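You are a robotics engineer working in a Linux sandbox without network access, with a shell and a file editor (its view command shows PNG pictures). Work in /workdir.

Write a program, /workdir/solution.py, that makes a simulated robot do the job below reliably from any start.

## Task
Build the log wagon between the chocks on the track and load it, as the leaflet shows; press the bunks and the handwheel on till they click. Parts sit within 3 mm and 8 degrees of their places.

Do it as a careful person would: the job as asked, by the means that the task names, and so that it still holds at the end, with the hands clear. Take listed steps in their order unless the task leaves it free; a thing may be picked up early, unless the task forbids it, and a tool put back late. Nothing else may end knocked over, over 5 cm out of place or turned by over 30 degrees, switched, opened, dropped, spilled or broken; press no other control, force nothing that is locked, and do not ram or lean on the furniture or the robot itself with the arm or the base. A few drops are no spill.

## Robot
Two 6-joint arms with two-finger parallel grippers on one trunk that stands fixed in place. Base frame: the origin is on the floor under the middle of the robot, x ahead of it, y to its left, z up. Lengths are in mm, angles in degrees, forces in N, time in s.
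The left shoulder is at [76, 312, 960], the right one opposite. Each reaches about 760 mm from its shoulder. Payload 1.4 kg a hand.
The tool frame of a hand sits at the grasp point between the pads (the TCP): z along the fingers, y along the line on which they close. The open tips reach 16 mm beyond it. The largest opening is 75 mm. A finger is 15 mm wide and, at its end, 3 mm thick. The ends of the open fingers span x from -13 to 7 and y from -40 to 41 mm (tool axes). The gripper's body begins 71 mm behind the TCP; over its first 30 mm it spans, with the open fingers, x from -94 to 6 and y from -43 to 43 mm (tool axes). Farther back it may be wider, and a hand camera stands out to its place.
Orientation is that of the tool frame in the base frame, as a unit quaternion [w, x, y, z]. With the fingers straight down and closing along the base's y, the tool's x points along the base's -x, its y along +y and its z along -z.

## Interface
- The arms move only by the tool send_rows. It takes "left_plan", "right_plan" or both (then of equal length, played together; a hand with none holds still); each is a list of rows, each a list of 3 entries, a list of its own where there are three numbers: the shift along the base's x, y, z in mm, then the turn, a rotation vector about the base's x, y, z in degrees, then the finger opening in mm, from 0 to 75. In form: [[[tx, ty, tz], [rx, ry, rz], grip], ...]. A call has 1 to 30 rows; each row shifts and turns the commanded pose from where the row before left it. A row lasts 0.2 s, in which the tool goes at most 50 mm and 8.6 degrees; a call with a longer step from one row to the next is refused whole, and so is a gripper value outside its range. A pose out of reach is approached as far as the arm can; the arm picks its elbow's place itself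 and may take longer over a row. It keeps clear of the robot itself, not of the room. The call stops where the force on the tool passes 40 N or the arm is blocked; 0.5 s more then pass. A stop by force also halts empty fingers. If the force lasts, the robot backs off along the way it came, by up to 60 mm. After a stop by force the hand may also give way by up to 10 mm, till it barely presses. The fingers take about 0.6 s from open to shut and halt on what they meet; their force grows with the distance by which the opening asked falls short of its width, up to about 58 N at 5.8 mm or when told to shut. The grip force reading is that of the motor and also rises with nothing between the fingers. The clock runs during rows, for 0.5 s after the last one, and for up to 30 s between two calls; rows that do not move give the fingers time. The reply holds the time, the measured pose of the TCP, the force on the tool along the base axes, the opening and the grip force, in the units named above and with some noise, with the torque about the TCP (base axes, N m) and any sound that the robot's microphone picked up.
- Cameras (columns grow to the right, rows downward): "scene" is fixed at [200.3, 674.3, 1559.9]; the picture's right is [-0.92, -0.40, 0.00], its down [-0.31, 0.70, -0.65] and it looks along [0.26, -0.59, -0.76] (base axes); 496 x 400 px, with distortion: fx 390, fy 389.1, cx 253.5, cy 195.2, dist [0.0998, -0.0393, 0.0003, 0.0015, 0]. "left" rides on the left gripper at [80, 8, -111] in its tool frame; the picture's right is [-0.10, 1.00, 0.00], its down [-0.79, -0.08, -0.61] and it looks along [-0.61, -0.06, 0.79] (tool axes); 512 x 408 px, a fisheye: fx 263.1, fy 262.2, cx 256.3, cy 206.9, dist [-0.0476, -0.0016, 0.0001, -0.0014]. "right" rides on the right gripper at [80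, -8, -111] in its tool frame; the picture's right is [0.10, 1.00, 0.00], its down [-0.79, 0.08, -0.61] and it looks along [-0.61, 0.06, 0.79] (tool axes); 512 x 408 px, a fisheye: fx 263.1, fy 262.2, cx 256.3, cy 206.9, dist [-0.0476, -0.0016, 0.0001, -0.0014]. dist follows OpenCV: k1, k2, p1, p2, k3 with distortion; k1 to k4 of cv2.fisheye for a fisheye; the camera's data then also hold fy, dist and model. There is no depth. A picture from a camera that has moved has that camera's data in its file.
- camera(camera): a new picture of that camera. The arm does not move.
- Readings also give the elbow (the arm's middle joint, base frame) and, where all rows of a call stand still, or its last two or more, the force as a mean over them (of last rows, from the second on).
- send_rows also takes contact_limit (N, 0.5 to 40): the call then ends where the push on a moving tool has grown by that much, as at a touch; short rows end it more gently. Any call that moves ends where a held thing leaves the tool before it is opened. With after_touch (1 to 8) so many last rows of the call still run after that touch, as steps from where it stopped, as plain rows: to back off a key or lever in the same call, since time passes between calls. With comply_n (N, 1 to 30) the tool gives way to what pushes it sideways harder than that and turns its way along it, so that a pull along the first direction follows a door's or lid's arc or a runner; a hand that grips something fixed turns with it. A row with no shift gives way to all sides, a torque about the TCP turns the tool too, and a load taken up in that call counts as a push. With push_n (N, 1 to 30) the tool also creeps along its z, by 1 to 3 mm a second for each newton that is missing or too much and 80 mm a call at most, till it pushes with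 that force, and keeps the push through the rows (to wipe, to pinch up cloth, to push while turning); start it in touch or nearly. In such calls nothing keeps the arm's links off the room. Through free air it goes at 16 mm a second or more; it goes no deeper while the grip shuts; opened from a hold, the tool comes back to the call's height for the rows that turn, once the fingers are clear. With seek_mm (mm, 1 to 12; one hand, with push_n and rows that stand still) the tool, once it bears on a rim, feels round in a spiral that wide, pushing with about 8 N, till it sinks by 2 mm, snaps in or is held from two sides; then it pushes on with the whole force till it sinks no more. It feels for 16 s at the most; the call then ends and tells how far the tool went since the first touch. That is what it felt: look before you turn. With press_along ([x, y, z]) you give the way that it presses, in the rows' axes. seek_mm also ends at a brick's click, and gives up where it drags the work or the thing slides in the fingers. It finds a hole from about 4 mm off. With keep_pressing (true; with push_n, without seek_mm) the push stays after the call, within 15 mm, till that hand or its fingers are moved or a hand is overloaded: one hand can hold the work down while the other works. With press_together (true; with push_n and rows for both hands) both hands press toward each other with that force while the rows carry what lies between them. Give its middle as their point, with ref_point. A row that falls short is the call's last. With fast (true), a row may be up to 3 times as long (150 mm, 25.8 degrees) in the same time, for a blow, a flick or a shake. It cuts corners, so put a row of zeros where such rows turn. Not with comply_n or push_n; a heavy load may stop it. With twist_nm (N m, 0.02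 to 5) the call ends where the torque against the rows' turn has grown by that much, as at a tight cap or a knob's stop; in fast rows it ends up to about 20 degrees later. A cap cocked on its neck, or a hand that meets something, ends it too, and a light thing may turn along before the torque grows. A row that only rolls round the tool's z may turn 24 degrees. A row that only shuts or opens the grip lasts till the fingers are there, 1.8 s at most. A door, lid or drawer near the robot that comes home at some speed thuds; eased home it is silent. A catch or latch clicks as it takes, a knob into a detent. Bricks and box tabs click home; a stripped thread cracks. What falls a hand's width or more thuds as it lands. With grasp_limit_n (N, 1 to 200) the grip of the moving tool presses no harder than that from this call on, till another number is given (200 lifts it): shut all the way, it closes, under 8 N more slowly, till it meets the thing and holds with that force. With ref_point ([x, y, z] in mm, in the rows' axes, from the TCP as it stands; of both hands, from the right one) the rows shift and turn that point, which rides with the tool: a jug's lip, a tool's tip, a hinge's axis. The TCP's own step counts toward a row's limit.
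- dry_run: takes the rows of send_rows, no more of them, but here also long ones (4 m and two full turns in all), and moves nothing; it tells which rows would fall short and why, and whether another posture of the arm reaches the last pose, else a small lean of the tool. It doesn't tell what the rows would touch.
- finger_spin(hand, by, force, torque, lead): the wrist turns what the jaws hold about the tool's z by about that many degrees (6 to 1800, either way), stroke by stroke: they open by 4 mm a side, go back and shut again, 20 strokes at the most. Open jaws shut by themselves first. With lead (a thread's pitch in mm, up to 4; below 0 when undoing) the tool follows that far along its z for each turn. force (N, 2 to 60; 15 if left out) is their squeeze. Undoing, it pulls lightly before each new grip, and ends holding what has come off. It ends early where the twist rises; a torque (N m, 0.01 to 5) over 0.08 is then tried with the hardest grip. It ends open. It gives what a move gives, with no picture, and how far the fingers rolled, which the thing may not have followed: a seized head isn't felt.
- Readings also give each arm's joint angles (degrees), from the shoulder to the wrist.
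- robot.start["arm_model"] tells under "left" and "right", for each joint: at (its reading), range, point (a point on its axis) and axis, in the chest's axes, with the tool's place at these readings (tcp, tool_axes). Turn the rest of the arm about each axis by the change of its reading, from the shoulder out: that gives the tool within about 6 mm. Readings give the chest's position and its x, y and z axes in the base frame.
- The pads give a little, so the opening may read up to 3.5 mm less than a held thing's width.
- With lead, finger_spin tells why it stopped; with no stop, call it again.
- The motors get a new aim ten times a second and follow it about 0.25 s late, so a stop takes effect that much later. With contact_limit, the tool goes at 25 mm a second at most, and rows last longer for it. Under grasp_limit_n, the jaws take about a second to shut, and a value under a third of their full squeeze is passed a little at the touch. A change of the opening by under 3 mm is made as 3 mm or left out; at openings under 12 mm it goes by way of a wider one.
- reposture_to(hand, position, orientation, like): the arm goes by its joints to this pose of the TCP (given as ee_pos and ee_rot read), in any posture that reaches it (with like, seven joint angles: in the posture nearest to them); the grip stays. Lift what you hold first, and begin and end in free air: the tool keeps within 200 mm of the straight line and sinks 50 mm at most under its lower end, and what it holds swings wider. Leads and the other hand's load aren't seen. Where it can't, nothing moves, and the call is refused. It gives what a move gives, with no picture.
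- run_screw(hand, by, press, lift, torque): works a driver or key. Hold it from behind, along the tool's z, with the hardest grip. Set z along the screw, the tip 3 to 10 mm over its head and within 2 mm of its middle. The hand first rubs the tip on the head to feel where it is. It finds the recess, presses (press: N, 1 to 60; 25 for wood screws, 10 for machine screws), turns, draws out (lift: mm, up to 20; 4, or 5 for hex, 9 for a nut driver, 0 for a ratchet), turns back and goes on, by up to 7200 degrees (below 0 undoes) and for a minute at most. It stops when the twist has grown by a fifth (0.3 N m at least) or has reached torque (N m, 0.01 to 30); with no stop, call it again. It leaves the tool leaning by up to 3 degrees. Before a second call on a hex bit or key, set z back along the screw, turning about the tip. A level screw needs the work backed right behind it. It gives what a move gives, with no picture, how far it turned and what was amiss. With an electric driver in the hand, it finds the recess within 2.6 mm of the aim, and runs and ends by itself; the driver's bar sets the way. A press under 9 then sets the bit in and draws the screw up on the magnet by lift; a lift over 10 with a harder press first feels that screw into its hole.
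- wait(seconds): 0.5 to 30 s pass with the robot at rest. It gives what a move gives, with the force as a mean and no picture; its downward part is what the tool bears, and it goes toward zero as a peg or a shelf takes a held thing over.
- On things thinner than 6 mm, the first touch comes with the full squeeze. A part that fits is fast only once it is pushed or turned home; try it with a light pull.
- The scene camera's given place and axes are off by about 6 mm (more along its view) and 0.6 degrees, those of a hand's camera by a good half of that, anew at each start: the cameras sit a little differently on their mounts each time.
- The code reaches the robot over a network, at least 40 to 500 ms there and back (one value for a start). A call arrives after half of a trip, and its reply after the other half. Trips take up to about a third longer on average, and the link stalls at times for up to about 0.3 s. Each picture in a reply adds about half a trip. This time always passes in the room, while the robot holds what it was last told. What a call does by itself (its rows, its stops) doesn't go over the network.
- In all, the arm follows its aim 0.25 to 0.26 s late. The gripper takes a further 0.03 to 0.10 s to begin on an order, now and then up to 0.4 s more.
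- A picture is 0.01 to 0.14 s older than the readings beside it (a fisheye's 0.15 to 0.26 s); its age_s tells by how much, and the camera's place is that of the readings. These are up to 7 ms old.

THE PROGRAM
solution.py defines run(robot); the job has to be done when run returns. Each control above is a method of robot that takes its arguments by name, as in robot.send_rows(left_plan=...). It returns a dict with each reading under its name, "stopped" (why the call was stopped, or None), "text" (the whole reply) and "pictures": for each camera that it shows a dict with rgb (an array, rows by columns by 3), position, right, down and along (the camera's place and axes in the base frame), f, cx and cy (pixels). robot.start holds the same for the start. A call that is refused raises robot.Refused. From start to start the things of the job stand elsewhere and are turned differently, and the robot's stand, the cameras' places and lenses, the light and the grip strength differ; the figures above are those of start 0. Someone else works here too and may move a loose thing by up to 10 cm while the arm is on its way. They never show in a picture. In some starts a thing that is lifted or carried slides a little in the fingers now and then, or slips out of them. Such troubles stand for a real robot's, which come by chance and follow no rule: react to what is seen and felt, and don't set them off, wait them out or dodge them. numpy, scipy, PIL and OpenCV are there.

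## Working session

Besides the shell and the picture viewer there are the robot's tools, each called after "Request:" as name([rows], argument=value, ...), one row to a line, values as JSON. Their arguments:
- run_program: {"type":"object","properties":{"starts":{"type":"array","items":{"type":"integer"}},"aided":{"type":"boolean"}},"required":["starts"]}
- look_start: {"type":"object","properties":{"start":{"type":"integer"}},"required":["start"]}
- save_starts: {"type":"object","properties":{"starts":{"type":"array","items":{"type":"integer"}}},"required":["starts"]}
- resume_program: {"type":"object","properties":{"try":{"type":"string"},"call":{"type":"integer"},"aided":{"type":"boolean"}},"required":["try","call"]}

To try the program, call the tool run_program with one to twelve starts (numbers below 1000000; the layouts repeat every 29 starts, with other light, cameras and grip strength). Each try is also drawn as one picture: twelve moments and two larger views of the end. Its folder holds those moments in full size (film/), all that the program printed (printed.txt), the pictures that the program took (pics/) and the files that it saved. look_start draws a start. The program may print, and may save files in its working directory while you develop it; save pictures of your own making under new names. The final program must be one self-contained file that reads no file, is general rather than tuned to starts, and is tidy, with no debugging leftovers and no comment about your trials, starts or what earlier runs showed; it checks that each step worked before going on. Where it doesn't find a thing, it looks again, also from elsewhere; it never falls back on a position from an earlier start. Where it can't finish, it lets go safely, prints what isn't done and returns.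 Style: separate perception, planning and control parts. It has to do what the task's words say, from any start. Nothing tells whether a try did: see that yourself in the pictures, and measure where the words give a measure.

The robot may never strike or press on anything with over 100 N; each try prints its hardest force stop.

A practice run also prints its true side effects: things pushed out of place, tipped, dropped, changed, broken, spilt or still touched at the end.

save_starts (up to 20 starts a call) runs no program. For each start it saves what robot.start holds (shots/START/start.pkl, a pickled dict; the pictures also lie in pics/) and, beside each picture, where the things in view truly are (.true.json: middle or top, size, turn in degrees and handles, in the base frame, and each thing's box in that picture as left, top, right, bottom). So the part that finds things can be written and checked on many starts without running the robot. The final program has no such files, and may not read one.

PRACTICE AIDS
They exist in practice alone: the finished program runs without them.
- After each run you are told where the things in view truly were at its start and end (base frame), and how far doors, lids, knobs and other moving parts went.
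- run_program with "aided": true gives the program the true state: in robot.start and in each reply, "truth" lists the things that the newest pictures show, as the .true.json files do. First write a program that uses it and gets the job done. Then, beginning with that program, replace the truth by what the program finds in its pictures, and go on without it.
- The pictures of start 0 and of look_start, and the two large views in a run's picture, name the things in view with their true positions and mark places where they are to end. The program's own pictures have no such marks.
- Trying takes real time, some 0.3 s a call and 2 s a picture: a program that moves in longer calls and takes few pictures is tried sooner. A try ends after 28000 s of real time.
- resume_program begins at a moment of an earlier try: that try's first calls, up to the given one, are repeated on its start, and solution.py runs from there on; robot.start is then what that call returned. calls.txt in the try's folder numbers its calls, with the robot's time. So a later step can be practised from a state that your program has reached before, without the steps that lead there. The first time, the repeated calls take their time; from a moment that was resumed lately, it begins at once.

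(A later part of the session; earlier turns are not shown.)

```bash
cd /workdir; cat src/60_worker.py src/61_search.py src/62_place.py
```

```text
# ======================================================================================================
# Control: looking and moving with both arms
# ======================================================================================================

class Worker:
    """Both hands, in the scene that they see."""

    def __init__(self, robot):
        self.link, self.scene = Link(robot), Scene()
        self.left, self.right = self.hands = self.link.hands = [Hand(self.link, side) for side in ("left", "right")]

    def other(self, hand):
        return self.right if hand is self.left else self.left

    def obstacles(self, hand):
        """The groups of solids that a hand keeps clear of."""
        scene = self.scene
        return scene.table, scene.walls + scene.solids(hand.held), self.other(hand).solids.grown(ARMS_APART)

    def snap(self, hand):
        """A new picture, taken at rest and placed by the mat's grid."""
        for _ in range(3):
            view = View(self.link.call("camera", camera=hand.side)["pictures"][hand.side], hand.lens, hand.opening)
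            if gap(view.pose, hand.kinematics.forward(hand.motors) @ hand.nominal_mount)[0] < 4:
                break
            self.link.call("wait", seconds=0.5)
        view.read, view.screens = hand.read, self.other(hand).solids
        if hand.mount_support < 0.7 and not hand.held:
            mount, share = measure_mount(view, hand.nominal_mount)
            if share > hand.mount_support:
                hand.calibration.mount, hand.mount_support = mount, share
        view.mount = hand.calibration.mount
        expected, covariance = hand.calibration.expect(view.read)
        self.scene.origin = register(view, expected, covariance, self.scene.origin)
        if view.share and np.trace(covariance[:2, :2]) > 25:
            self.scene.pick_square(view)
        self.scene.views.append(view)
        return view

    def look(self, hands, spreads=None, expected=None):
        """Takes a picture with each hand and fits the given things anew. Gives those that should show but don't."""
        views = {hand: self.snap(hand) for hand in hands}
        shots = list(views.values())
        for hand, view in views.items():
            if hand.held:
                hand.held.carrier, hand.held.own = view, inverse(view.mount) @ hand.held.own
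        if min(view.share for view in shots) < 0.8 or not spreads:
            self.scene.adjust({}, shots)
        priors, missing = {}, []
        for thing, spread in (spreads or {}).items():
            fit, prior = self.scene.follow(thing, shots, spread, (expected or {}).get(thing, ()))
            if fit.support > LOOKS[thing.kind].least - 0.1:
                thing.pose, thing.lost, priors[thing] = fit.pose, False, prior
            elif self.scene.shows(thing, shots):
                missing.append(thing)
        if priors:
            self.scene.adjust(priors, shots)
        for hand, view in views.items():
            hand.calibration.learn(view.read, view.pose, view.covariance)
            if hand.held:
                hand.held.carrier, hand.held.own = hand, view.mount @ hand.held.own
        return missing

    def see(self, hands, spreads, expected=None):
        """As look, but each of the things has to show."""
        missing = self.look(hands, spreads, expected)
        for thing in missing:
            thing.doubted = True
        if missing:
            raise Trouble(f"the {missing[0].kind.name} is not where it was")

    def go(self, hand, posture):
        route = plan_path(hand.arm, hand.posture, posture, hand.opening, self.obstacles(hand), hand.load)
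        if route is None:
            raise Trouble(f"no free way for the {hand.side} arm")
        hand.swing(route)

    def park(self, hand):
        posture = parked(hand.arm, self.scene.room)
        if np.abs(hand.posture - posture).max() > 6:
            self.go(hand, posture)

    def face(self, hand, target, distance, elevation, azimuths=(0,), extra=Solids(), fault=None):
        """Brings the hand's camera to see a point; tells whether it could."""
        obstacles = self.obstacles(hand)
        postures = plan_views(hand.arm, np.array(target, float), hand.opening, union([*obstacles, extra]),
                              distance, elevation, azimuths, fault)
        postures = list(itertools.islice(postures, 8))
        for k, posture in enumerate(postures + postures[:2]):
            route = plan_path(hand.arm, hand.posture, posture, hand.opening, obstacles, roundabout=k >= len(postures))
            if route:
                hand.swing(route)
                return True
        return False

    def grasp(self, hand, thing, hold):
        """Shuts the fingers on a thing."""
        grip, spread = inverse(thing.pose) @ hold.tool, SEATED if thing.carrier else RESTING

        def tool_at(height):
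            tool = thing.pose @ grip
            return shifted(tool, way_out(tool) * height)

        hand.set_opening(hold.opening)
        self.go(hand, hand.arm.solve(tool_at(hold.hover)))
        self.see([hand], {thing: spread})
        hand.line(tool_at(16), 4)
        hand.line(tool_at(5), 3)
        (self.look if thing.carrier else self.see)([hand], {thing: spread})
        hand.glide(PAD, apply(tool_at(0), PAD), 1.5)
        if hand.force[2] > 12:
            hand.rise(1.5)
        opening = hand.set_opening(0)
        if not (hand.grips if hold.grip.rough else -4.0 < opening - hold.grip.width < 1.0):
            thing.doubted = True
            raise Trouble(f"the fingers shut to {opening:.0f} mm on the {thing.kind.name}")
        aside = apply(inverse(hand.tool) @ tool_at(0), PAD)[1]
        thing.pose = shifted(thing.pose, -aside * hand.tool[:3, 1])

    def take(self, hand, thing, hold):
        """Grasps a thing and lifts it clear."""
        self.grasp(hand, thing, hold)
        if not hold.grip.rough:
            self.look([hand], {thing: GRASPED})
        thing.mount_on(hand)
        hand.held = thing
        hand.rise(thing.kind.depth + 16)
        if not hold.grip.rough:
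            self.see([hand], {thing: IN_HAND})

    def let_go(self, hand, hold):
        hand.held = None
        hand.set_opening(hold.opening)
        hand.rise(hold.hover)

    def set_down(self, hand, stage):
        """Sets the held part down on the mat."""
        part = hand.held
        hold = plan_release(hand.arm, part, hand.opening + 1.5, stage.released, self.scene.room + self.scene.solids(part))
        if hold is None:
            raise Trouble(f"the {part.kind.name} can't be set down with this grip")
        part.own = inverse(hold.tool) @ stage.released
        self.go(hand, hand.arm.solve(shifted(hold.tool, 24 * EZ)))
        self.look([hand], {part: IN_HAND})
        hand.line(shifted(stage.released, 6 * EZ) @ inverse(part.own), 3)
        self.look([hand], {part: IN_HAND})
        hand.glide(apply(part.own, part.kind.centre), apply(stage.released, part.kind.centre) + 0.3 * EZ, 1.3, 3)
        part.mount_on(None)
        self.let_go(hand, hold)
        part.pose = shifted(stage.settled, (part.centre - apply(stage.settled, part.kind.centre)) * [1, 1, 0])
        part.doubted = bool(self.look([hand], {part: RESTING})) or part.toppled or not np.array_equal(*stage)

    def withdraw(self, hand):
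        """Takes a hand up from what it was at when its work broke off."""
        part = hand.held
        if part and not hand.grips:
            hand.held, part.doubted = None, True
            part.mount_on(None)
            part.pose = flat_pose(*part.centre[:2], MAT_Z) @ part.kind.lying(part.pose[:3, :3])
        elif hand.grips and not part:
            hand.set_opening(hand.opening + 10)
        if hand.arm.clearance(hand.posture[None], hand.opening, union(self.obstacles(hand)), hand.load)[0] < 10:
            hand.rise(HOVER)

    def put_away(self, hand):
        stage = plan_putting_away(hand.arm, hand.held, hand.opening + 1.5, self.scene)
        if stage is None:
            raise Trouble(f"there is no room to set the {hand.held.kind.name} down")
        self.park(self.other(hand))
        self.set_down(hand, stage)

    def leave(self, hand):
        """Lets the held part down where it is, till it rests on something, and lets go."""
        height = apply(hand.tool, hand.load)[:, 2].min() - MAT_Z
        with contextlib.suppress(Trouble):
            hand.glide(PAD, apply(hand.tool, PAD) - height * EZ, 2.5)
        hand.held.mount_on(None)
        hand.held = None
        hand.set_opening(hand.opening + 10)
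        hand.rise(HOVER)

    def touch(self, hand, touch, thing):
        """Stands the shut fingertips on a thing."""
        point, spread = apply(inverse(thing.pose) @ touch.tool, touch.tip), SEATED if thing.carrier else RESTING

        def tool_at(height):
            return shifted(touch.tool, apply(thing.pose, point) - apply(touch.tool, touch.tip) + height * EZ)

        hand.set_opening(0)
        self.go(hand, hand.arm.solve(tool_at(18)))
        self.see([hand], {thing: spread})
        hand.line(tool_at(7), 3)
        self.look([hand], {thing: spread})
        hand.glide(touch.tip, apply(tool_at(0.5), touch.tip), 1.3)

    def press(self, hand, steadying=()):
        """Presses ever harder with what a hand grips till there is a click, and lets off again.

        Other hands, each with a point of its tool, steady the work meanwhile. The jolt of the click may stop the arm."""
        clicks, force = self.link.clicks, 0.0
        with contextlib.suppress(Trouble):
            while self.link.clicks == clicks and force < 36 and np.linalg.norm(hand.force) < 34:
                force += np.clip((35 - np.linalg.norm(hand.force)) / 2, 2, 6)
                for helper, tip in steadying:
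                    helper.bear(tip, 3 + 0.6 * force)
                hand.bear(PAD, force)
        for presser, tip in ((hand, PAD), *steadying):
            presser.bear(tip, 0)

    def rake(self, hand, part):
        """Pushes a part with the stake that the hand holds, stroke by stroke, till it is easy to take."""
        stake, scene = hand.held, self.scene

        def tool_for(t, height=0.0):
            return shifted(t, height * EZ) @ inverse(stake.own)

        for _ in range(20):
            others, planned = scene.solids(part, stake), part.centre
            stroke = plan_stroke(hand.arm, part, stake.own, scene.room, others)
            if stroke is None or easy_to_take(hand.arm, part, scene.room + others):
                return
            self.go(hand, hand.arm.solve(tool_for(stroke.first, 16)))
            self.see([hand], {part: RESTING, stake: IN_HAND})
            if np.linalg.norm(part.centre - planned) < 2:
                hand.line(tool_for(stroke.first, 5), 3)
                hand.glide(apply(stake.own, RAKE_TIP), apply(stroke.first, RAKE_TIP), 1.5)
                hand.line(tool_for(stroke.last), 3)
                hand.rise(16)
                part.pose = shifted(part.pose, stroke.shift)
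                self.see([hand], {part: PUSHED})
# ======================================================================================================
# Control: looking for things
# ======================================================================================================

SURE = 0.06


class Searcher(Worker):
    """Takes the cameras to where things may be, till it has found them."""

    KIT = {FRAME_BOARD: 1, FRAME: 1, STAKE: 4, COUPLER: 2, HANDWHEEL: 1, LOG_BOARD: 1, LOG: 3, BUNK: 2, WHEELSET: 2}
    # Where things are sought first, as corners of a region about the track's middle.
    LEFT, RIGHT = ((-240, 130), (300, 420)), ((-240, -470), (150, -100))
    TABLE = ((-250, -520), (320, 520))

    def survey(self):
        """Finds the track, the leaflet behind it and the kit on both sides."""
        scene = self.scene
        self.glance(self.left, ((390, 200, 0, 5), (400, 90, -15, 10), (430, 130, -20, 28), (430, 330, 10, 25)))
        if not self.gather(TRACK, 1, np.array([(330, -150), (700, 280)])):
            raise Trouble("the track was not found")
        self.right.calibration.share_origin(self.left.calibration)
        self.glance(self.right, ((390, -130, 10, 5), (400, -20, 20, 10), (420, -260, 0, 20)))
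        track = scene.of(TRACK)[0]
        seen_by_both = refine(TRACK, track.pose, best_views(scene.views, track.centre), Solids())
        track.pose = TRACK.nearest(seen_by_both.pose, flat_pose(0, 0, 0, -90))
        scene.map_wall()
        if not self.gather(LEAFLET, 1, self.region(((190, -200), (290, 80)))):
            raise Trouble("the leaflet was not found")
        scene.headroom = 88
        self.scan(self.region(((-160, 0), (-140, 0))), ((0, 65),), 2)
        scene.map_mat()
        for corners, ways, kinds in ((self.LEFT, ((0, 68), (-55, 52), (55, 52)), list(self.KIT)[:5]),
                                     (self.RIGHT, ((35, 62), (-40, 60)), list(self.KIT)[5:])):
            scene.views.clear()
            self.scan(self.region(corners), ways)
            for kind in kinds:
                hints = [board.pose @ hole for board in scene.of(FRAME_BOARD) for hole in stake_holes() if kind is STAKE]
                self.gather(kind, self.KIT[kind], self.region(corners), hints)
        scene.headroom = 0
        scene.views.clear()

    def glance(self, hand, spots):
        """First pictures from high up, from which an arm learns how it truly stands."""
        for x, y, yaw, lean in spots:
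            self.go(hand, hand.arm.solve(pose((x, y, 900), about(EZ, yaw) @ about(EY, -lean) @ DOWN)))
            self.look([hand])
        self.park(hand)

    def region(self, corners):
        return self.scene.of(TRACK)[0].pose[:2, 3] + corners

    def scan(self, corners, ways, hands=1, distance=240, height=755):
        """Takes pictures of a region with the nearest empty hands, from each (azimuth, elevation)."""
        counts = np.maximum(np.round(np.ptp(corners, axis=0) / 200), 1)
        spots = np.array(list(itertools.product(*(low + (high - low) * (np.arange(count) + 0.5) / count
                                                  for low, high, count in zip(*corners, counts)))))
        empty = [hand for hand in self.hands if hand.calibration.begun and not hand.held]
        away = np.array([np.linalg.norm(spots - hand.arm.base[:2], axis=1) for hand in empty])
        for hand, own in zip(empty, away):
            for spot in spots[(own == away.min(0)) | (own < 640) & (hands > 1)]:
                self.park(self.other(hand))
                for azimuth, elevation in ways:
                    if self.face(hand, (*spot, height), distance, elevation, (azimuth,)):
                        self.look([hand])

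    def seek(self, kind, count, corners, hints=(), top=MAT_Z + 12, but=(), margin=0.0):
        """The poses of up to so many things of a kind; it looks again from elsewhere if need be."""
        found, top = [], MAT_Z if kind in LANDMARKS else top

        def find_more(hints):
            others = self.scene.solids(*but) + union(kind.shape.body.at(t) for t in found)
            more, doubtful = find(kind, list(self.scene.views), (*corners[0], MAT_Z), (*corners[1], top),
                                  count - len(found), others, hints, margin)
            found.extend(more)
            return doubtful

        if hints:
            find_more(hints)
        for ways in (((-30, 75), (60, 45)), ((20, 50), (-70, 45)), ()):
            doubtful = find_more(()) if len(found) < count else []
            if len(found) == count or not ways:
                return found
            for spot in doubtful[:2]:
                self.scan(np.array([spot[:2]] * 2), ways, 1, 170 + min(kind.radius, 110), spot[2])
            if not doubtful or ways[0][0] > 0:
                self.scan(corners, ways[:1])

    def gather(self, kind, count, corners, hints=()):
        """Adds things of a kind to the scene; tells whether there were so many. One that has toppled needs a closer look."""
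        found = [Thing(kind, t) for t in self.seek(kind, count, corners, hints)]
        for thing in found:
            thing.doubted = thing.toppled
        self.scene.things += found
        return len(found) == count

    def inspect(self, thing):
        """The pose of a thing that is still about where it was, from close pictures; or None."""
        scene, kind = self.scene, thing.kind
        scene.views.clear()
        self.scan(np.array([thing.centre[:2]] * 2), ((0, 68), (-60, 45), (60, 45)), 1 + bool(thing.carrier),
                  170 + min(kind.radius, 90), thing.centre[2])
        views = best_views(scene.views, thing.centre)
        if thing.carrier and views:
            fit = scene.follow(thing, views, LAID if kind is LOG else LET_GO)[0]
            if fit.support > LOOKS[kind].least:
                return fit.pose
        others, low, high = scene.solids(thing), thing.centre - 40, thing.centre + 40
        for hints in ([thing.pose], ()):
            for t in find(kind, list(scene.views), (*low[:2], MAT_Z), high, 1, others, hints, SURE)[0]:
                return t
        return None

    def search(self, kind, lost=None):
        """The pose of a missing thing: round where it was last, or else anywhere on the table; or None."""
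        scene, table = self.scene, self.region(self.TABLE)
        wagon = self.region(((-60, -150), (60, 150)))
        regions = [lost.centre[:2] + np.array([[-reach], [reach]]) for reach in (125, 230) if lost]
        regions += [self.region(corners) for corners in (self.LEFT, self.RIGHT, ((-240, -140), (150, 160)))]
        scene.headroom = 60
        try:
            found = lost and self.inspect(lost)
            for k, corners in enumerate(np.clip(regions, *table) if found is None else ()):
                near = bool(lost) and k == 0
                scene.views.clear()
                self.scan(corners, ((0, 70), (-55, 50), (55, 50)) if near else ((-35, 62), (35, 62)), 1 + near, 240 + 40 * near)
                top = MAT_Z + (105 if ((corners[0] < wagon[1]) & (corners[1] > wagon[0])).all() else 30)
                for t in self.seek(kind, 1, corners, (), top, [lost] * bool(lost), SURE):
                    return t
            return found
        finally:
            scene.headroom = 0
# ======================================================================================================
# Control: putting a part in its place
# ======================================================================================================

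class Fitting:
    """Puts the part that a hand holds in a place, while the other hand watches.

    Where the part does not enter, it is tried a little aside: mostly along the pads, where its place is least sure."""

    OFFSETS = ((0, 0), (0, 0), (-1.2, 0), (1.2, 0), (-2.3, 0), (2.3, 0), (0, 0.9), (0, -0.9))

    def __init__(self, worker, hand, place):
        self.worker, self.scene, self.hand, self.place = worker, worker.scene, hand, place
        self.part, self.helper, self.eyes = hand.held, worker.other(hand), [hand]
        self.depth, self.hold, self.turned, self.clicks = place.kind.depth, None, np.eye(4), worker.link.clicks

    def run(self):
        self.bring()
        along = unit(np.cross(self.hold.tool[:3, 1], EZ))
        for offset in np.array(self.OFFSETS) @ [along, np.cross(EZ, along)]:
            self.align(offset)
            if self.enter(offset):
                break
            self.hand.line(self.tool_at(self.depth + 16), 4, learn=False)
        else:
            raise Trouble(f"the {self.place.name} does not go in")
        if self.worker.link.popped and not self.clicked:
            raise Trouble("a part has come unsnapped")
        self.place.take_in(self.part)
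        self.place.clicked = self.place.snaps and self.clicked
        self.worker.let_go(self.hand, self.hold)
        spreads = {self.part: LET_GO} | dict.fromkeys(self.neighbours(), LAID) | self.bearers()
        self.worker.see(self.eyes, spreads, {self.part: [self.place.over()]} | self.rockings())

    @property
    def clicked(self):
        return self.worker.link.clicks > self.clicks

    def goal(self, height):
        return self.place.over(height) @ self.turned

    def tool_at(self, height):
        return self.goal(height) @ inverse(self.part.own)

    def bearers(self):
        """The parts under the place, with how far each may have moved."""
        return {thing: SEATED for thing in self.scene.things
                if self.place.below.part.rides_on(thing) and thing.kind not in LANDMARKS}

    def neighbours(self):
        """The parts that the work may have pushed aside."""
        return []

    def rockings(self):
        """How the frame may stand while a part bears on it beyond its wheels."""
        below, x = self.place.below, self.place.own[0, 3]
        if abs(x) <= AXLE_X or below.kind is not FRAME:
            return {}
        axle = pose((np.sign(x) * AXLE_X, 0, SEAT_Z))
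        return {below.part: [below.over() @ axle @ spun(EY, np.sign(x) * angle) @ inverse(axle) for angle in (0, 1.5, 3, 4.5, 6)]}

    def see(self):
        self.worker.see(self.eyes, {self.part: IN_HAND} | self.bearers(), self.rockings())

    def bring(self):
        """Carries the part to above its place, and brings the other camera to where it sees the work."""
        hand, part, goal = self.hand, self.part, self.place.over()
        self.hold = plan_release(hand.arm, part, hand.opening + 1.5, goal, self.scene.room + self.scene.solids(part), True)
        if self.hold is None:
            raise Trouble(f"the {self.place.name} can't be put in with this grip")
        self.turned = inverse(goal) @ self.hold.tool @ part.own
        self.worker.go(hand, hand.arm.solve(self.tool_at(self.place.entry)))
        working = union(hand.arm.solids(hand.arm.solve(self.tool_at(height)), hand.opening + 16)
                        for height in (0, self.place.entry + 12))
        point = apply(self.place.over(self.depth / 2), part.kind.centre)
        own_sight = unit(point - apply(self.hold.tool, hand.arm.mount[:3, 3]))
        screens = hand.arm.solids(hand.arm.solve(self.hold.tool), hand.opening) + self.scene.solids(part)
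        screens, marks = screens.near(point, 200), apply(self.place.over(self.depth / 2), part.kind.shape.skin[:24])

        def fault(eye):
            shown, apart = 1 - screens.hides(marks, eye).mean(), 1 - (unit(point - eye) @ own_sight) ** 2
            return -3 * np.log(max(shown * apart, 0.01))

        if self.worker.face(self.helper, point, 190, 35, range(-60, 61, 20), working.grown(ARMS_APART) + part.solids, fault):
            self.eyes.append(self.helper)
        self.see()

    def align(self, offset):
        """Brings the part to just above where it enters, by what the cameras see."""
        hand = self.hand
        for attempt in range(4):
            if attempt or self.place.entry > self.depth + 20:
                hand.line(self.tool_at(self.depth + 17), 4)
            hand.line(self.tool_at(self.depth + 8), 2.5)
            self.see()
            for height in (4.5, 1.5):
                goal = shifted(self.goal(self.depth + height), offset)
                hand.glide(self.part.own[:3, 3], goal[:3, 3])
            if np.linalg.norm((self.part.pose - goal)[:2, 3]) < 0.8 and gap(self.part.pose, goal)[1] < 1.5:
                break

    def lower(self, height, offset):
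        """Lets the part down to a height, or till it is held up; gives the height at which it shows."""
        self.hand.glide(self.part.own[:3, 3], self.goal(height)[:3, 3] + offset, 0.9, 3)
        self.see()
        return self.place.miss(self.part)[0][2]

    def enter(self, offset):
        """Lets the part down into its place, all but the last bit, which it falls; tells whether it went in."""
        if self.lower(self.depth - 3.5, offset) > self.depth - 1.8:
            return False
        return self.lower(2, offset) < self.depth - 2.8


class Laying(Fitting):
    """Puts in a log, which nothing but the hand brings to its place lengthwise.

    To leave a margin, one that lands near the end of its tolerance is laid again, each time less strictly."""

    def run(self):
        self.place.end_play = 1.8 + 0.5 * self.place.tries
        super().run()
        self.place.tries += 1
        self.place.end_play += 0.8 * self.place.filled

    def neighbours(self):
        return [log for log in self.scene.of(LOG) if log.carrier is self.place.below.part and log is not self.part]

    def enter(self, offset):
        if not super().enter(offset):
            return False
        for _ in range(3):
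            if abs(self.place.miss(self.part)[0][0]) < 1.0:
                break
            self.hand.line(self.tool_at(8), 3)
            self.lower(2, np.zeros(3))
        return True


class Pressing(Fitting):
    """Puts in a part and presses it on before it lets go."""

    def enter(self, offset):
        self.lower(self.depth - 4, offset)
        if not self.entered and np.linalg.norm(self.place.miss(self.part)[0][:2]) < 2.5:
            self.hand.feel_in()
            self.see()
        if self.entered and not self.clicked:
            self.hand.glide(self.part.own[:3, 3], self.goal(1)[:3, 3], 0.9, 3)
        if self.entered and not self.clicked:
            self.worker.press(self.hand)
            if not self.clicked:
                self.see()
        return self.clicked or self.place.holds(self.part)

    @property
    def entered(self):
        return self.clicked or self.place.miss(self.part)[0][2] < self.depth - 2.5


class Snapping:
    """Grasps a part that sits loosely in its place and presses it home, while the other hand keeps the wagon from tipping.

    One that shows to be right down after three full presses is home, though its click was not heard."""

    def __init__(self, worker, place):
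        self.worker, self.place, self.part, self.frame = worker, place, place.part, place.below.part
        self.hand = worker.right if place.own[0, 3] > 0 else worker.left
        self.helper = worker.other(self.hand)

    def run(self):
        worker, hand, helper, clicks = self.worker, self.hand, self.helper, self.worker.link.clicks
        self.part.pose = self.place.over(1)
        plan = plan_snapping(hand.arm, helper.arm, self.place, worker.scene)
        if plan is None:
            raise Trouble(f"the hands have no room to press the {self.place.name} on")
        hold, touch = plan
        worker.park(hand)
        worker.touch(helper, touch, self.frame)
        worker.grasp(hand, self.part, hold)
        try:
            worker.press(hand, [(helper, touch.tip)])
        finally:
            self.place.clicked = worker.link.clicks > clicks
        self.place.tries += 1
        worker.let_go(hand, hold)
        helper.rise(HOVER)
        worker.see([hand, helper], {self.part: SEATED if self.place.clicked else LET_GO, self.frame: SEATED})
        self.place.clicked |= self.place.tries >= 3 and self.place.miss(self.part)[0][2] < 0.7
        if not self.place.clicked:
            raise Trouble(f"the {self.place.name} did not click")
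```

```bash
cd /workdir; ls runs/081_start271 runs/081_start271/film; cat runs/081_start271/printed.txt; cat runs/081_start260/printed.txt; head -5 runs/081_start271/calls.txt; cat dev/pics.py
```

```text
runs/081_start271:
calls.txt
film
film.png
pics
printed.txt
solution.py

runs/081_start271/film:
00_0s.png
01_55s.png
02_175s.png
03_284s.png
04_448s.png
05_702s.png
06_1069s.png
07_1314s.png
08_1619s.png
09_1999s.png
10_2749s.png
11_3050s.png
left bunk: the left bunk did not click
left bunk: the left bunk did not click
left bunk: the left bunk did not click
last look: the stake is not where it was
Not done: far stake of the left bunk
left coupler: the coupler is not where it was
right bunk: the right arm was stopped: stopped in row 6 (right hand): the held thing left the tool; the commanded pose is now the measured one
near stake of the right bunk: the stake is not where it was
far log: the right arm was stopped: stopped in row 5 (right hand): the held thing left the tool; the commanded pose is now the measured one
last look: the stake is not where it was
Not done: near stake of the right bunk
1 3.8 s send_rows
2 4.0 s camera
3 6.6 s send_rows
4 6.9 s camera
5 9.2 s send_rows
import sys,glob,json,os,cv2,numpy as np
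run=sys.argv[1]; a,b=map(int,sys.argv[2:4]); cols=int(sys.argv[4]) if len(sys.argv)>4 else 4; sc=float(sys.argv[5]) if len(sys.argv)>5 else 0.62
calls=[l.split() for l in open(f'/workdir/runs/{run}/calls.txt')]; cams=[(int(c[0]),float(c[1])) for c in calls if c[-1]=='camera']
fs=sorted((f for f in glob.glob(f'/workdir/runs/{run}/pics/*.png') if not os.path.basename(f).startswith('000_')),key=lambda f:int(os.path.basename(f).split('_')[0]))
print(len(cams),len(fs))
ims=[]
for (n,t),f in zip(cams,fs):
    if a<=n<=b:
        im=cv2.imread(f)[::-1,::-1]; im=(255*(im/255.)**0.75).astype(np.uint8); im=cv2.resize(im,None,fx=sc,fy=sc,interpolation=cv2.INTER_AREA if sc<1 else cv2.INTER_CUBIC)
        cv2.putText(im,'%d %.0fs %s'%(n,t,os.path.basename(f)[:-4]),(3,14),0,0.45,(0,255,255),1); ims.append(im)
while len(ims)%cols: ims.append(0*ims[0])
cv2.imwrite('/workdir/v/a.png',np.vstack([np.hstack(ims[i:i+cols]) for i in range(0,len(ims),cols)]))
```

View /workdir/runs/081_start271/film.png

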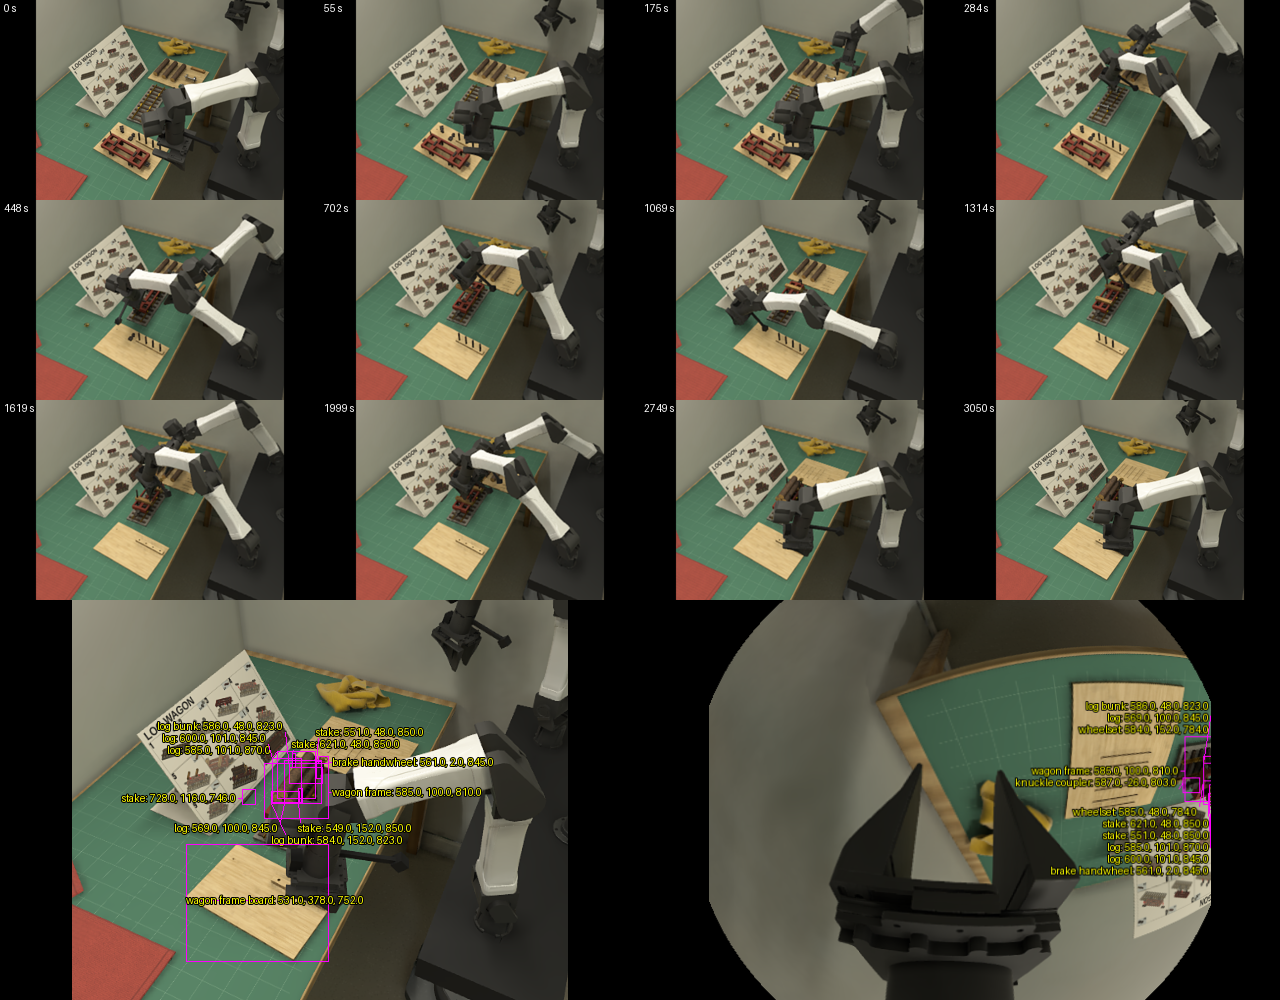

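View /workdir/runs/081_start260/film.png

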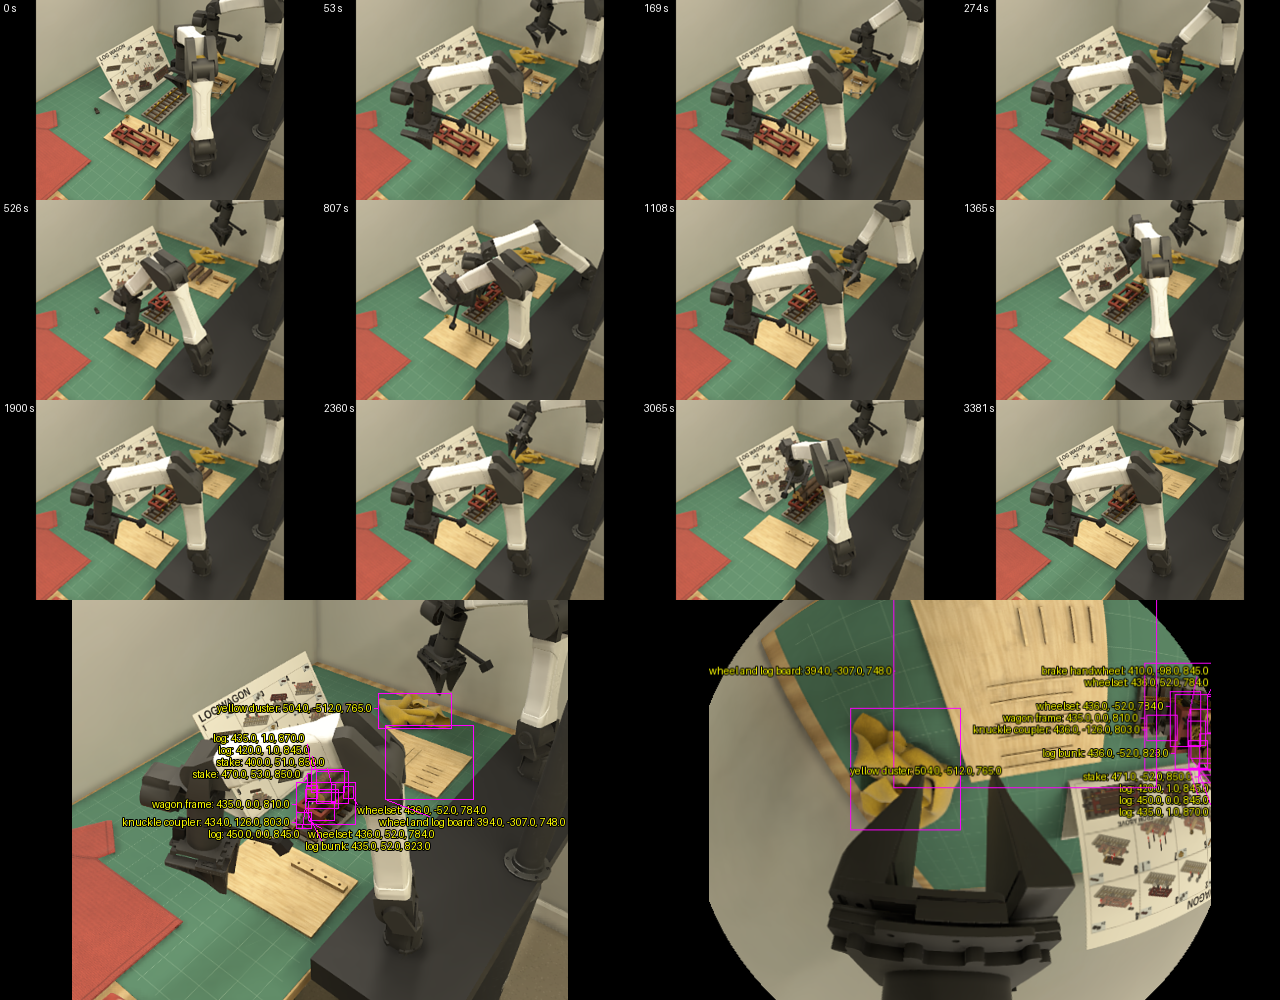

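```bash
cd /workdir; awk '$2>1200 && $2<1950 && $4=="camera" {printf "%s:%d ", $1, $2}' runs/081_start271/calls.txt; echo; python dev/pics.py 081_start271 700 820 6 0.42
```

```text
677:1206 679:1208 688:1223 691:1227 707:1253 708:1254 712:1266 715:1270 720:1276 722:1278 726:1295 727:1296 729:1299 730:1300 743:1316 744:1316 751:1325 752:1325 755:1330 756:1331 760:1344 763:1349 769:1355 771:1358 775:1374 776:1375 778:1378 779:1379 796:1400 797:1400 801:1405 802:1406 805:1411 806:1412 810:1425 813:1429 819:1436 821:1438 825:1455 826:1455 828:1459 829:1459 844:1477 845:1478 852:1486 853:1487 856:1492 857:1492 861:1507 864:1511 869:1517 871:1519 875:1534 876:1534 878:1538 879:1538 896:1561 897:1561 906:1574 907:1574 918:1589 919:1589 928:1601 929:1601 932:1606 933:1607 950:1628 951:1628 954:1632 955:1632 958:1637 959:1638 962:1646 964:1650 966:1655 968:1659 970:1663 972:1668 975:1680 977:1682 979:1687 982:1699 984:1703 986:1708 989:1719 991:1722 993:1727 996:1739 998:1743 1000:1748 1004:1762 1006:1765 1015:1779 1018:1783 1045:1829 1046:1829 1050:1839 1052:1842 1059:1853 1062:1857 1089:1901 1090:1902 1095:1913 1097:1916 1106:1929 1109:1934 
468 468
```

```bash
cd /workdir; python dev/pics.py 081_start271 740 860 6 0.5
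```

```text
468 468
```

View /workdir/v/a.png

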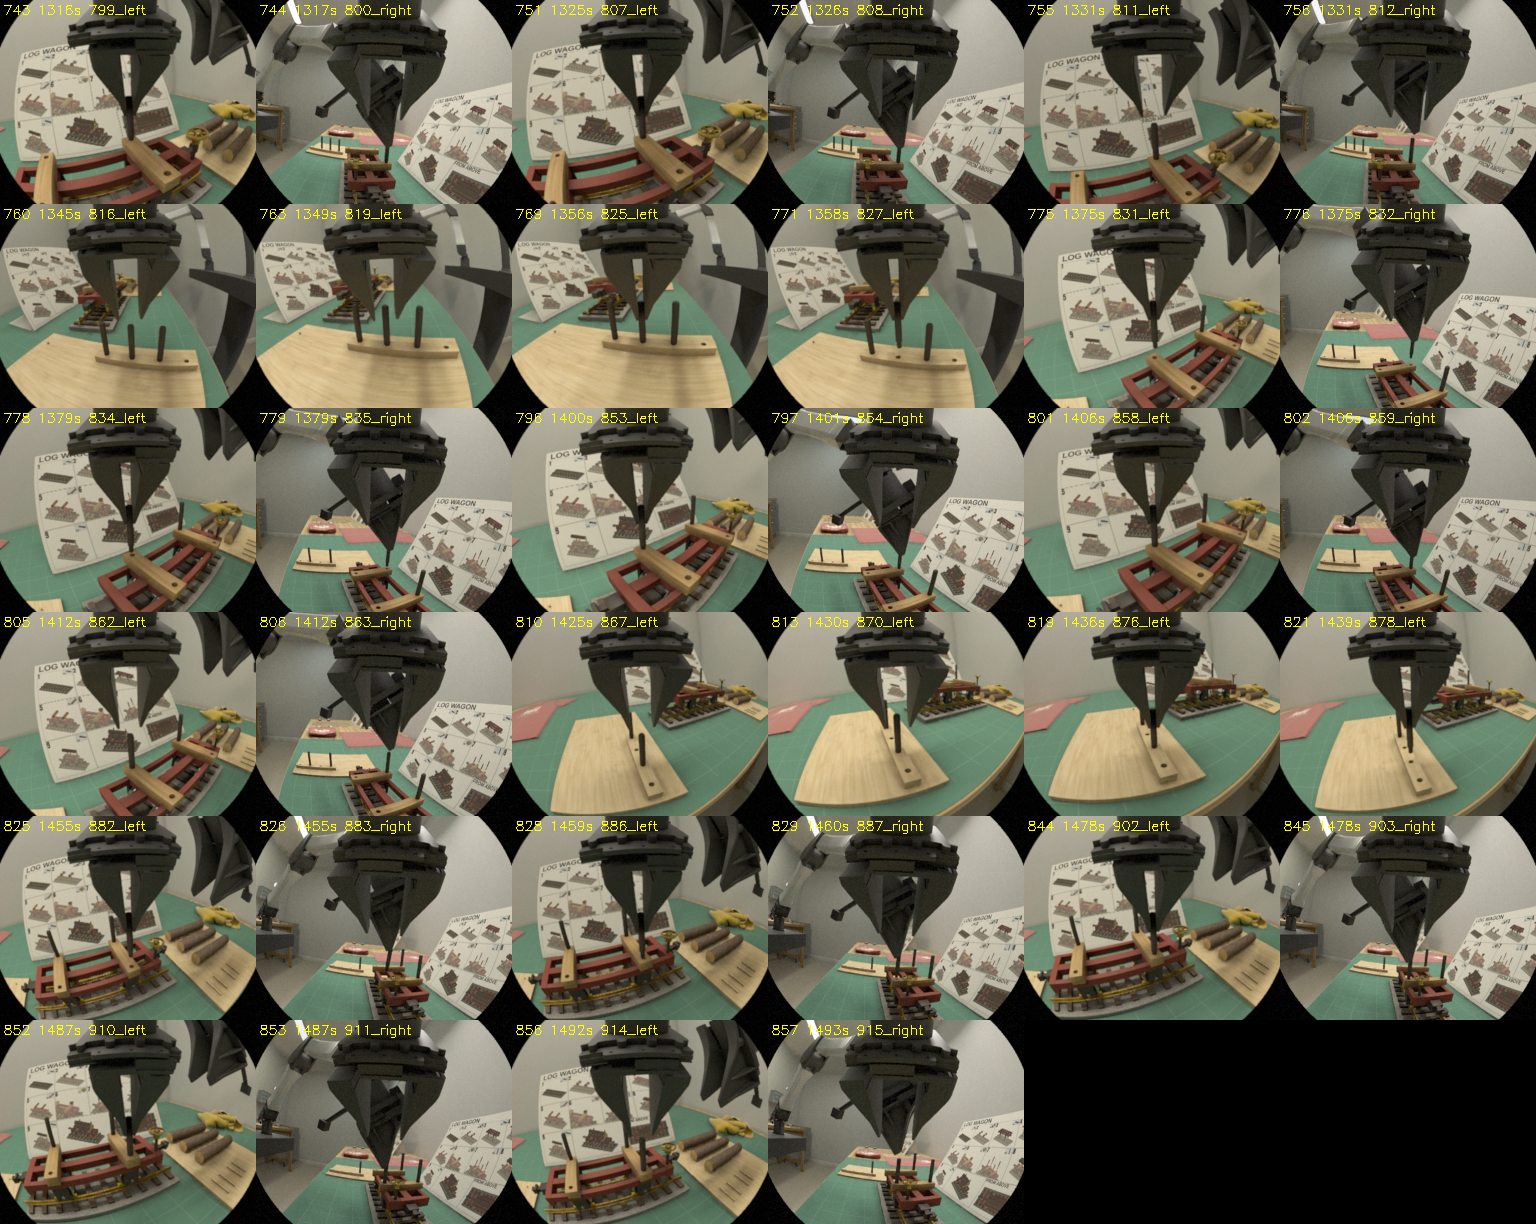

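```bash
cd /workdir; python dev/pics.py 081_start271 870 1010 6 0.5
```

```text
468 468
```

View /workdir/v/a.png

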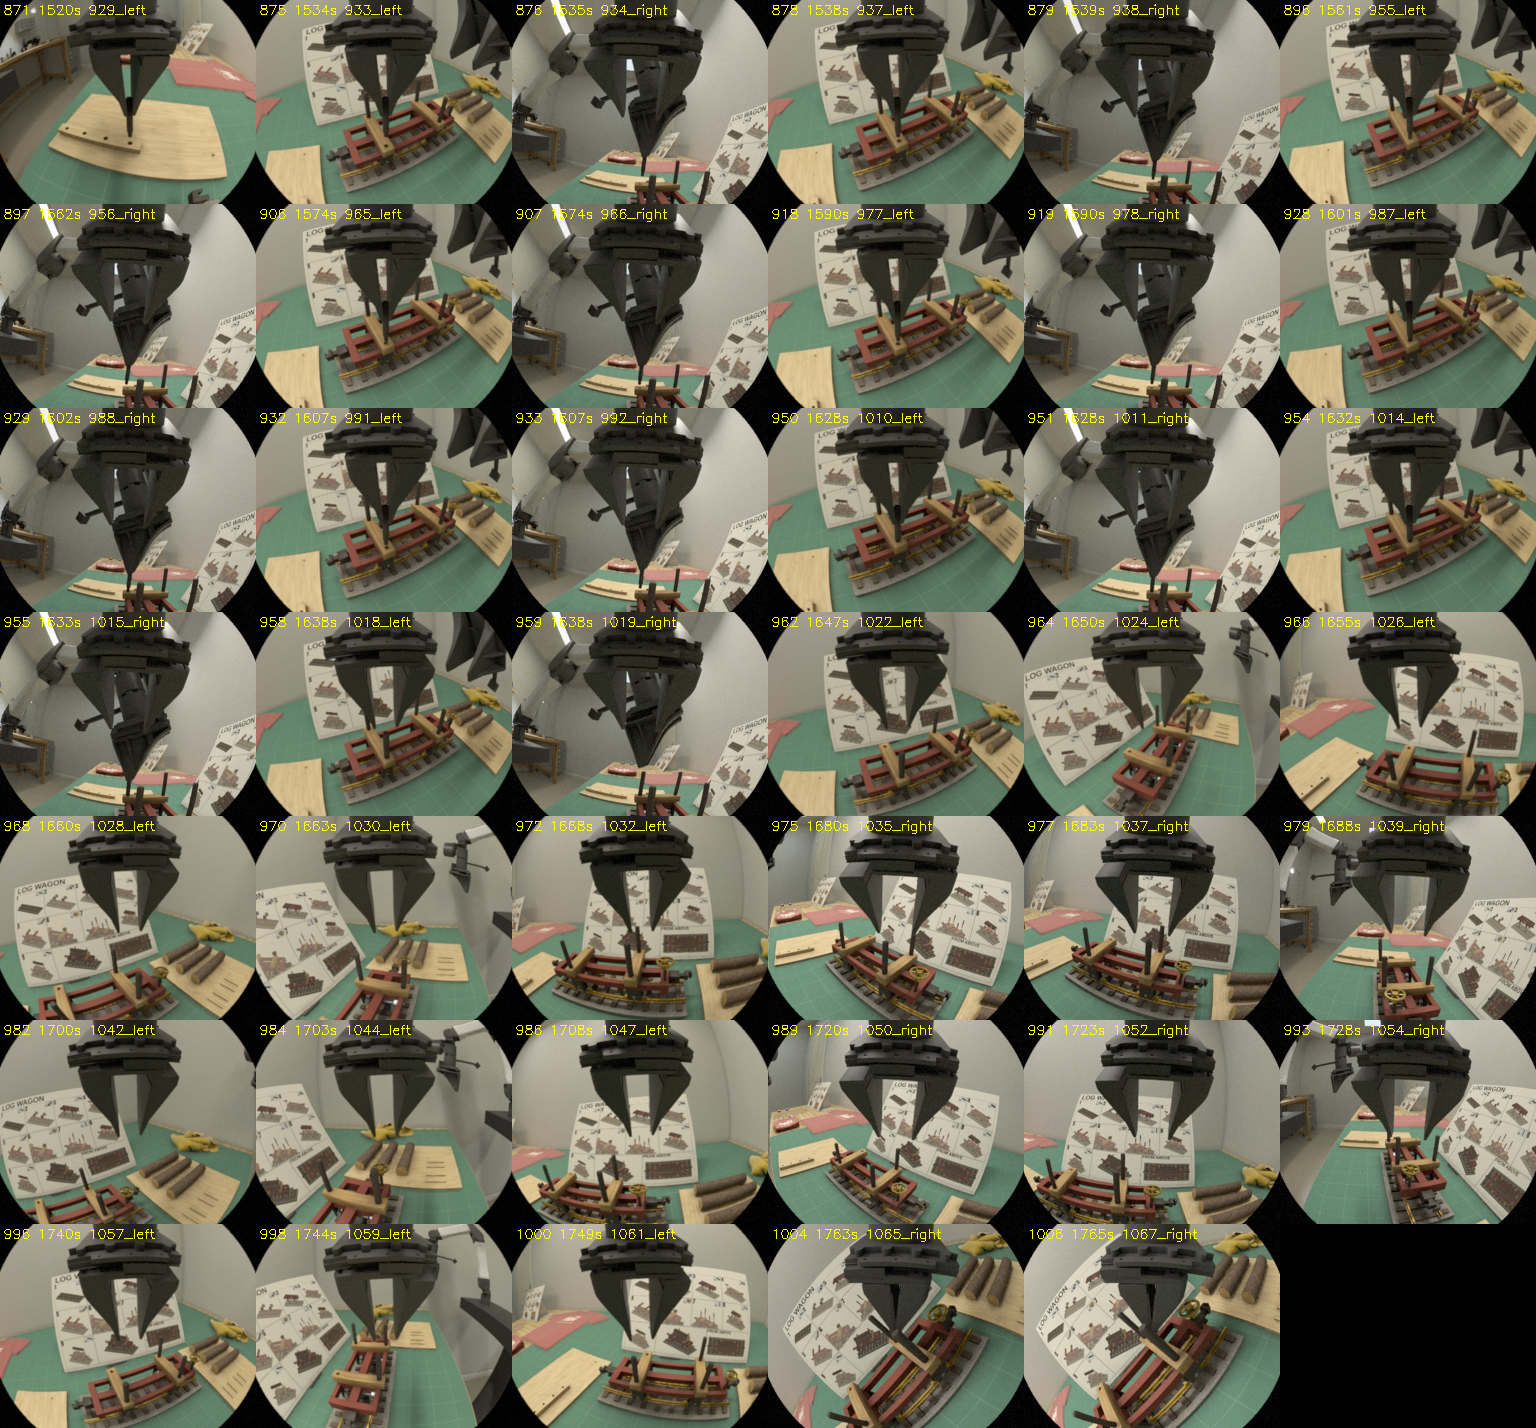

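```bash
cd /workdir; sed -n 945,964p runs/081_start271/calls.txt; python dev/pics.py 081_start271 950 964 3 1.0
```

```text
945 1622.9 s send_rows
946 1624.1 s send_rows
947 1625.3 s send_rows
948 1626.5 s send_rows
949 1627.8 s send_rows
950 1628.0 s camera
951 1628.5 s camera
952 1631.0 s send_rows
953 1632.2 s send_rows
954 1632.4 s camera
955 1632.8 s camera
956 1635.4 s send_rows
957 1637.4 s send_rows
958 1637.6 s camera
959 1638.0 s camera
960 1644.7 s send_rows
961 1646.3 s send_rows
962 1646.6 s camera
963 1649.9 s send_rows
964 1650.2 s camera
468 468
```

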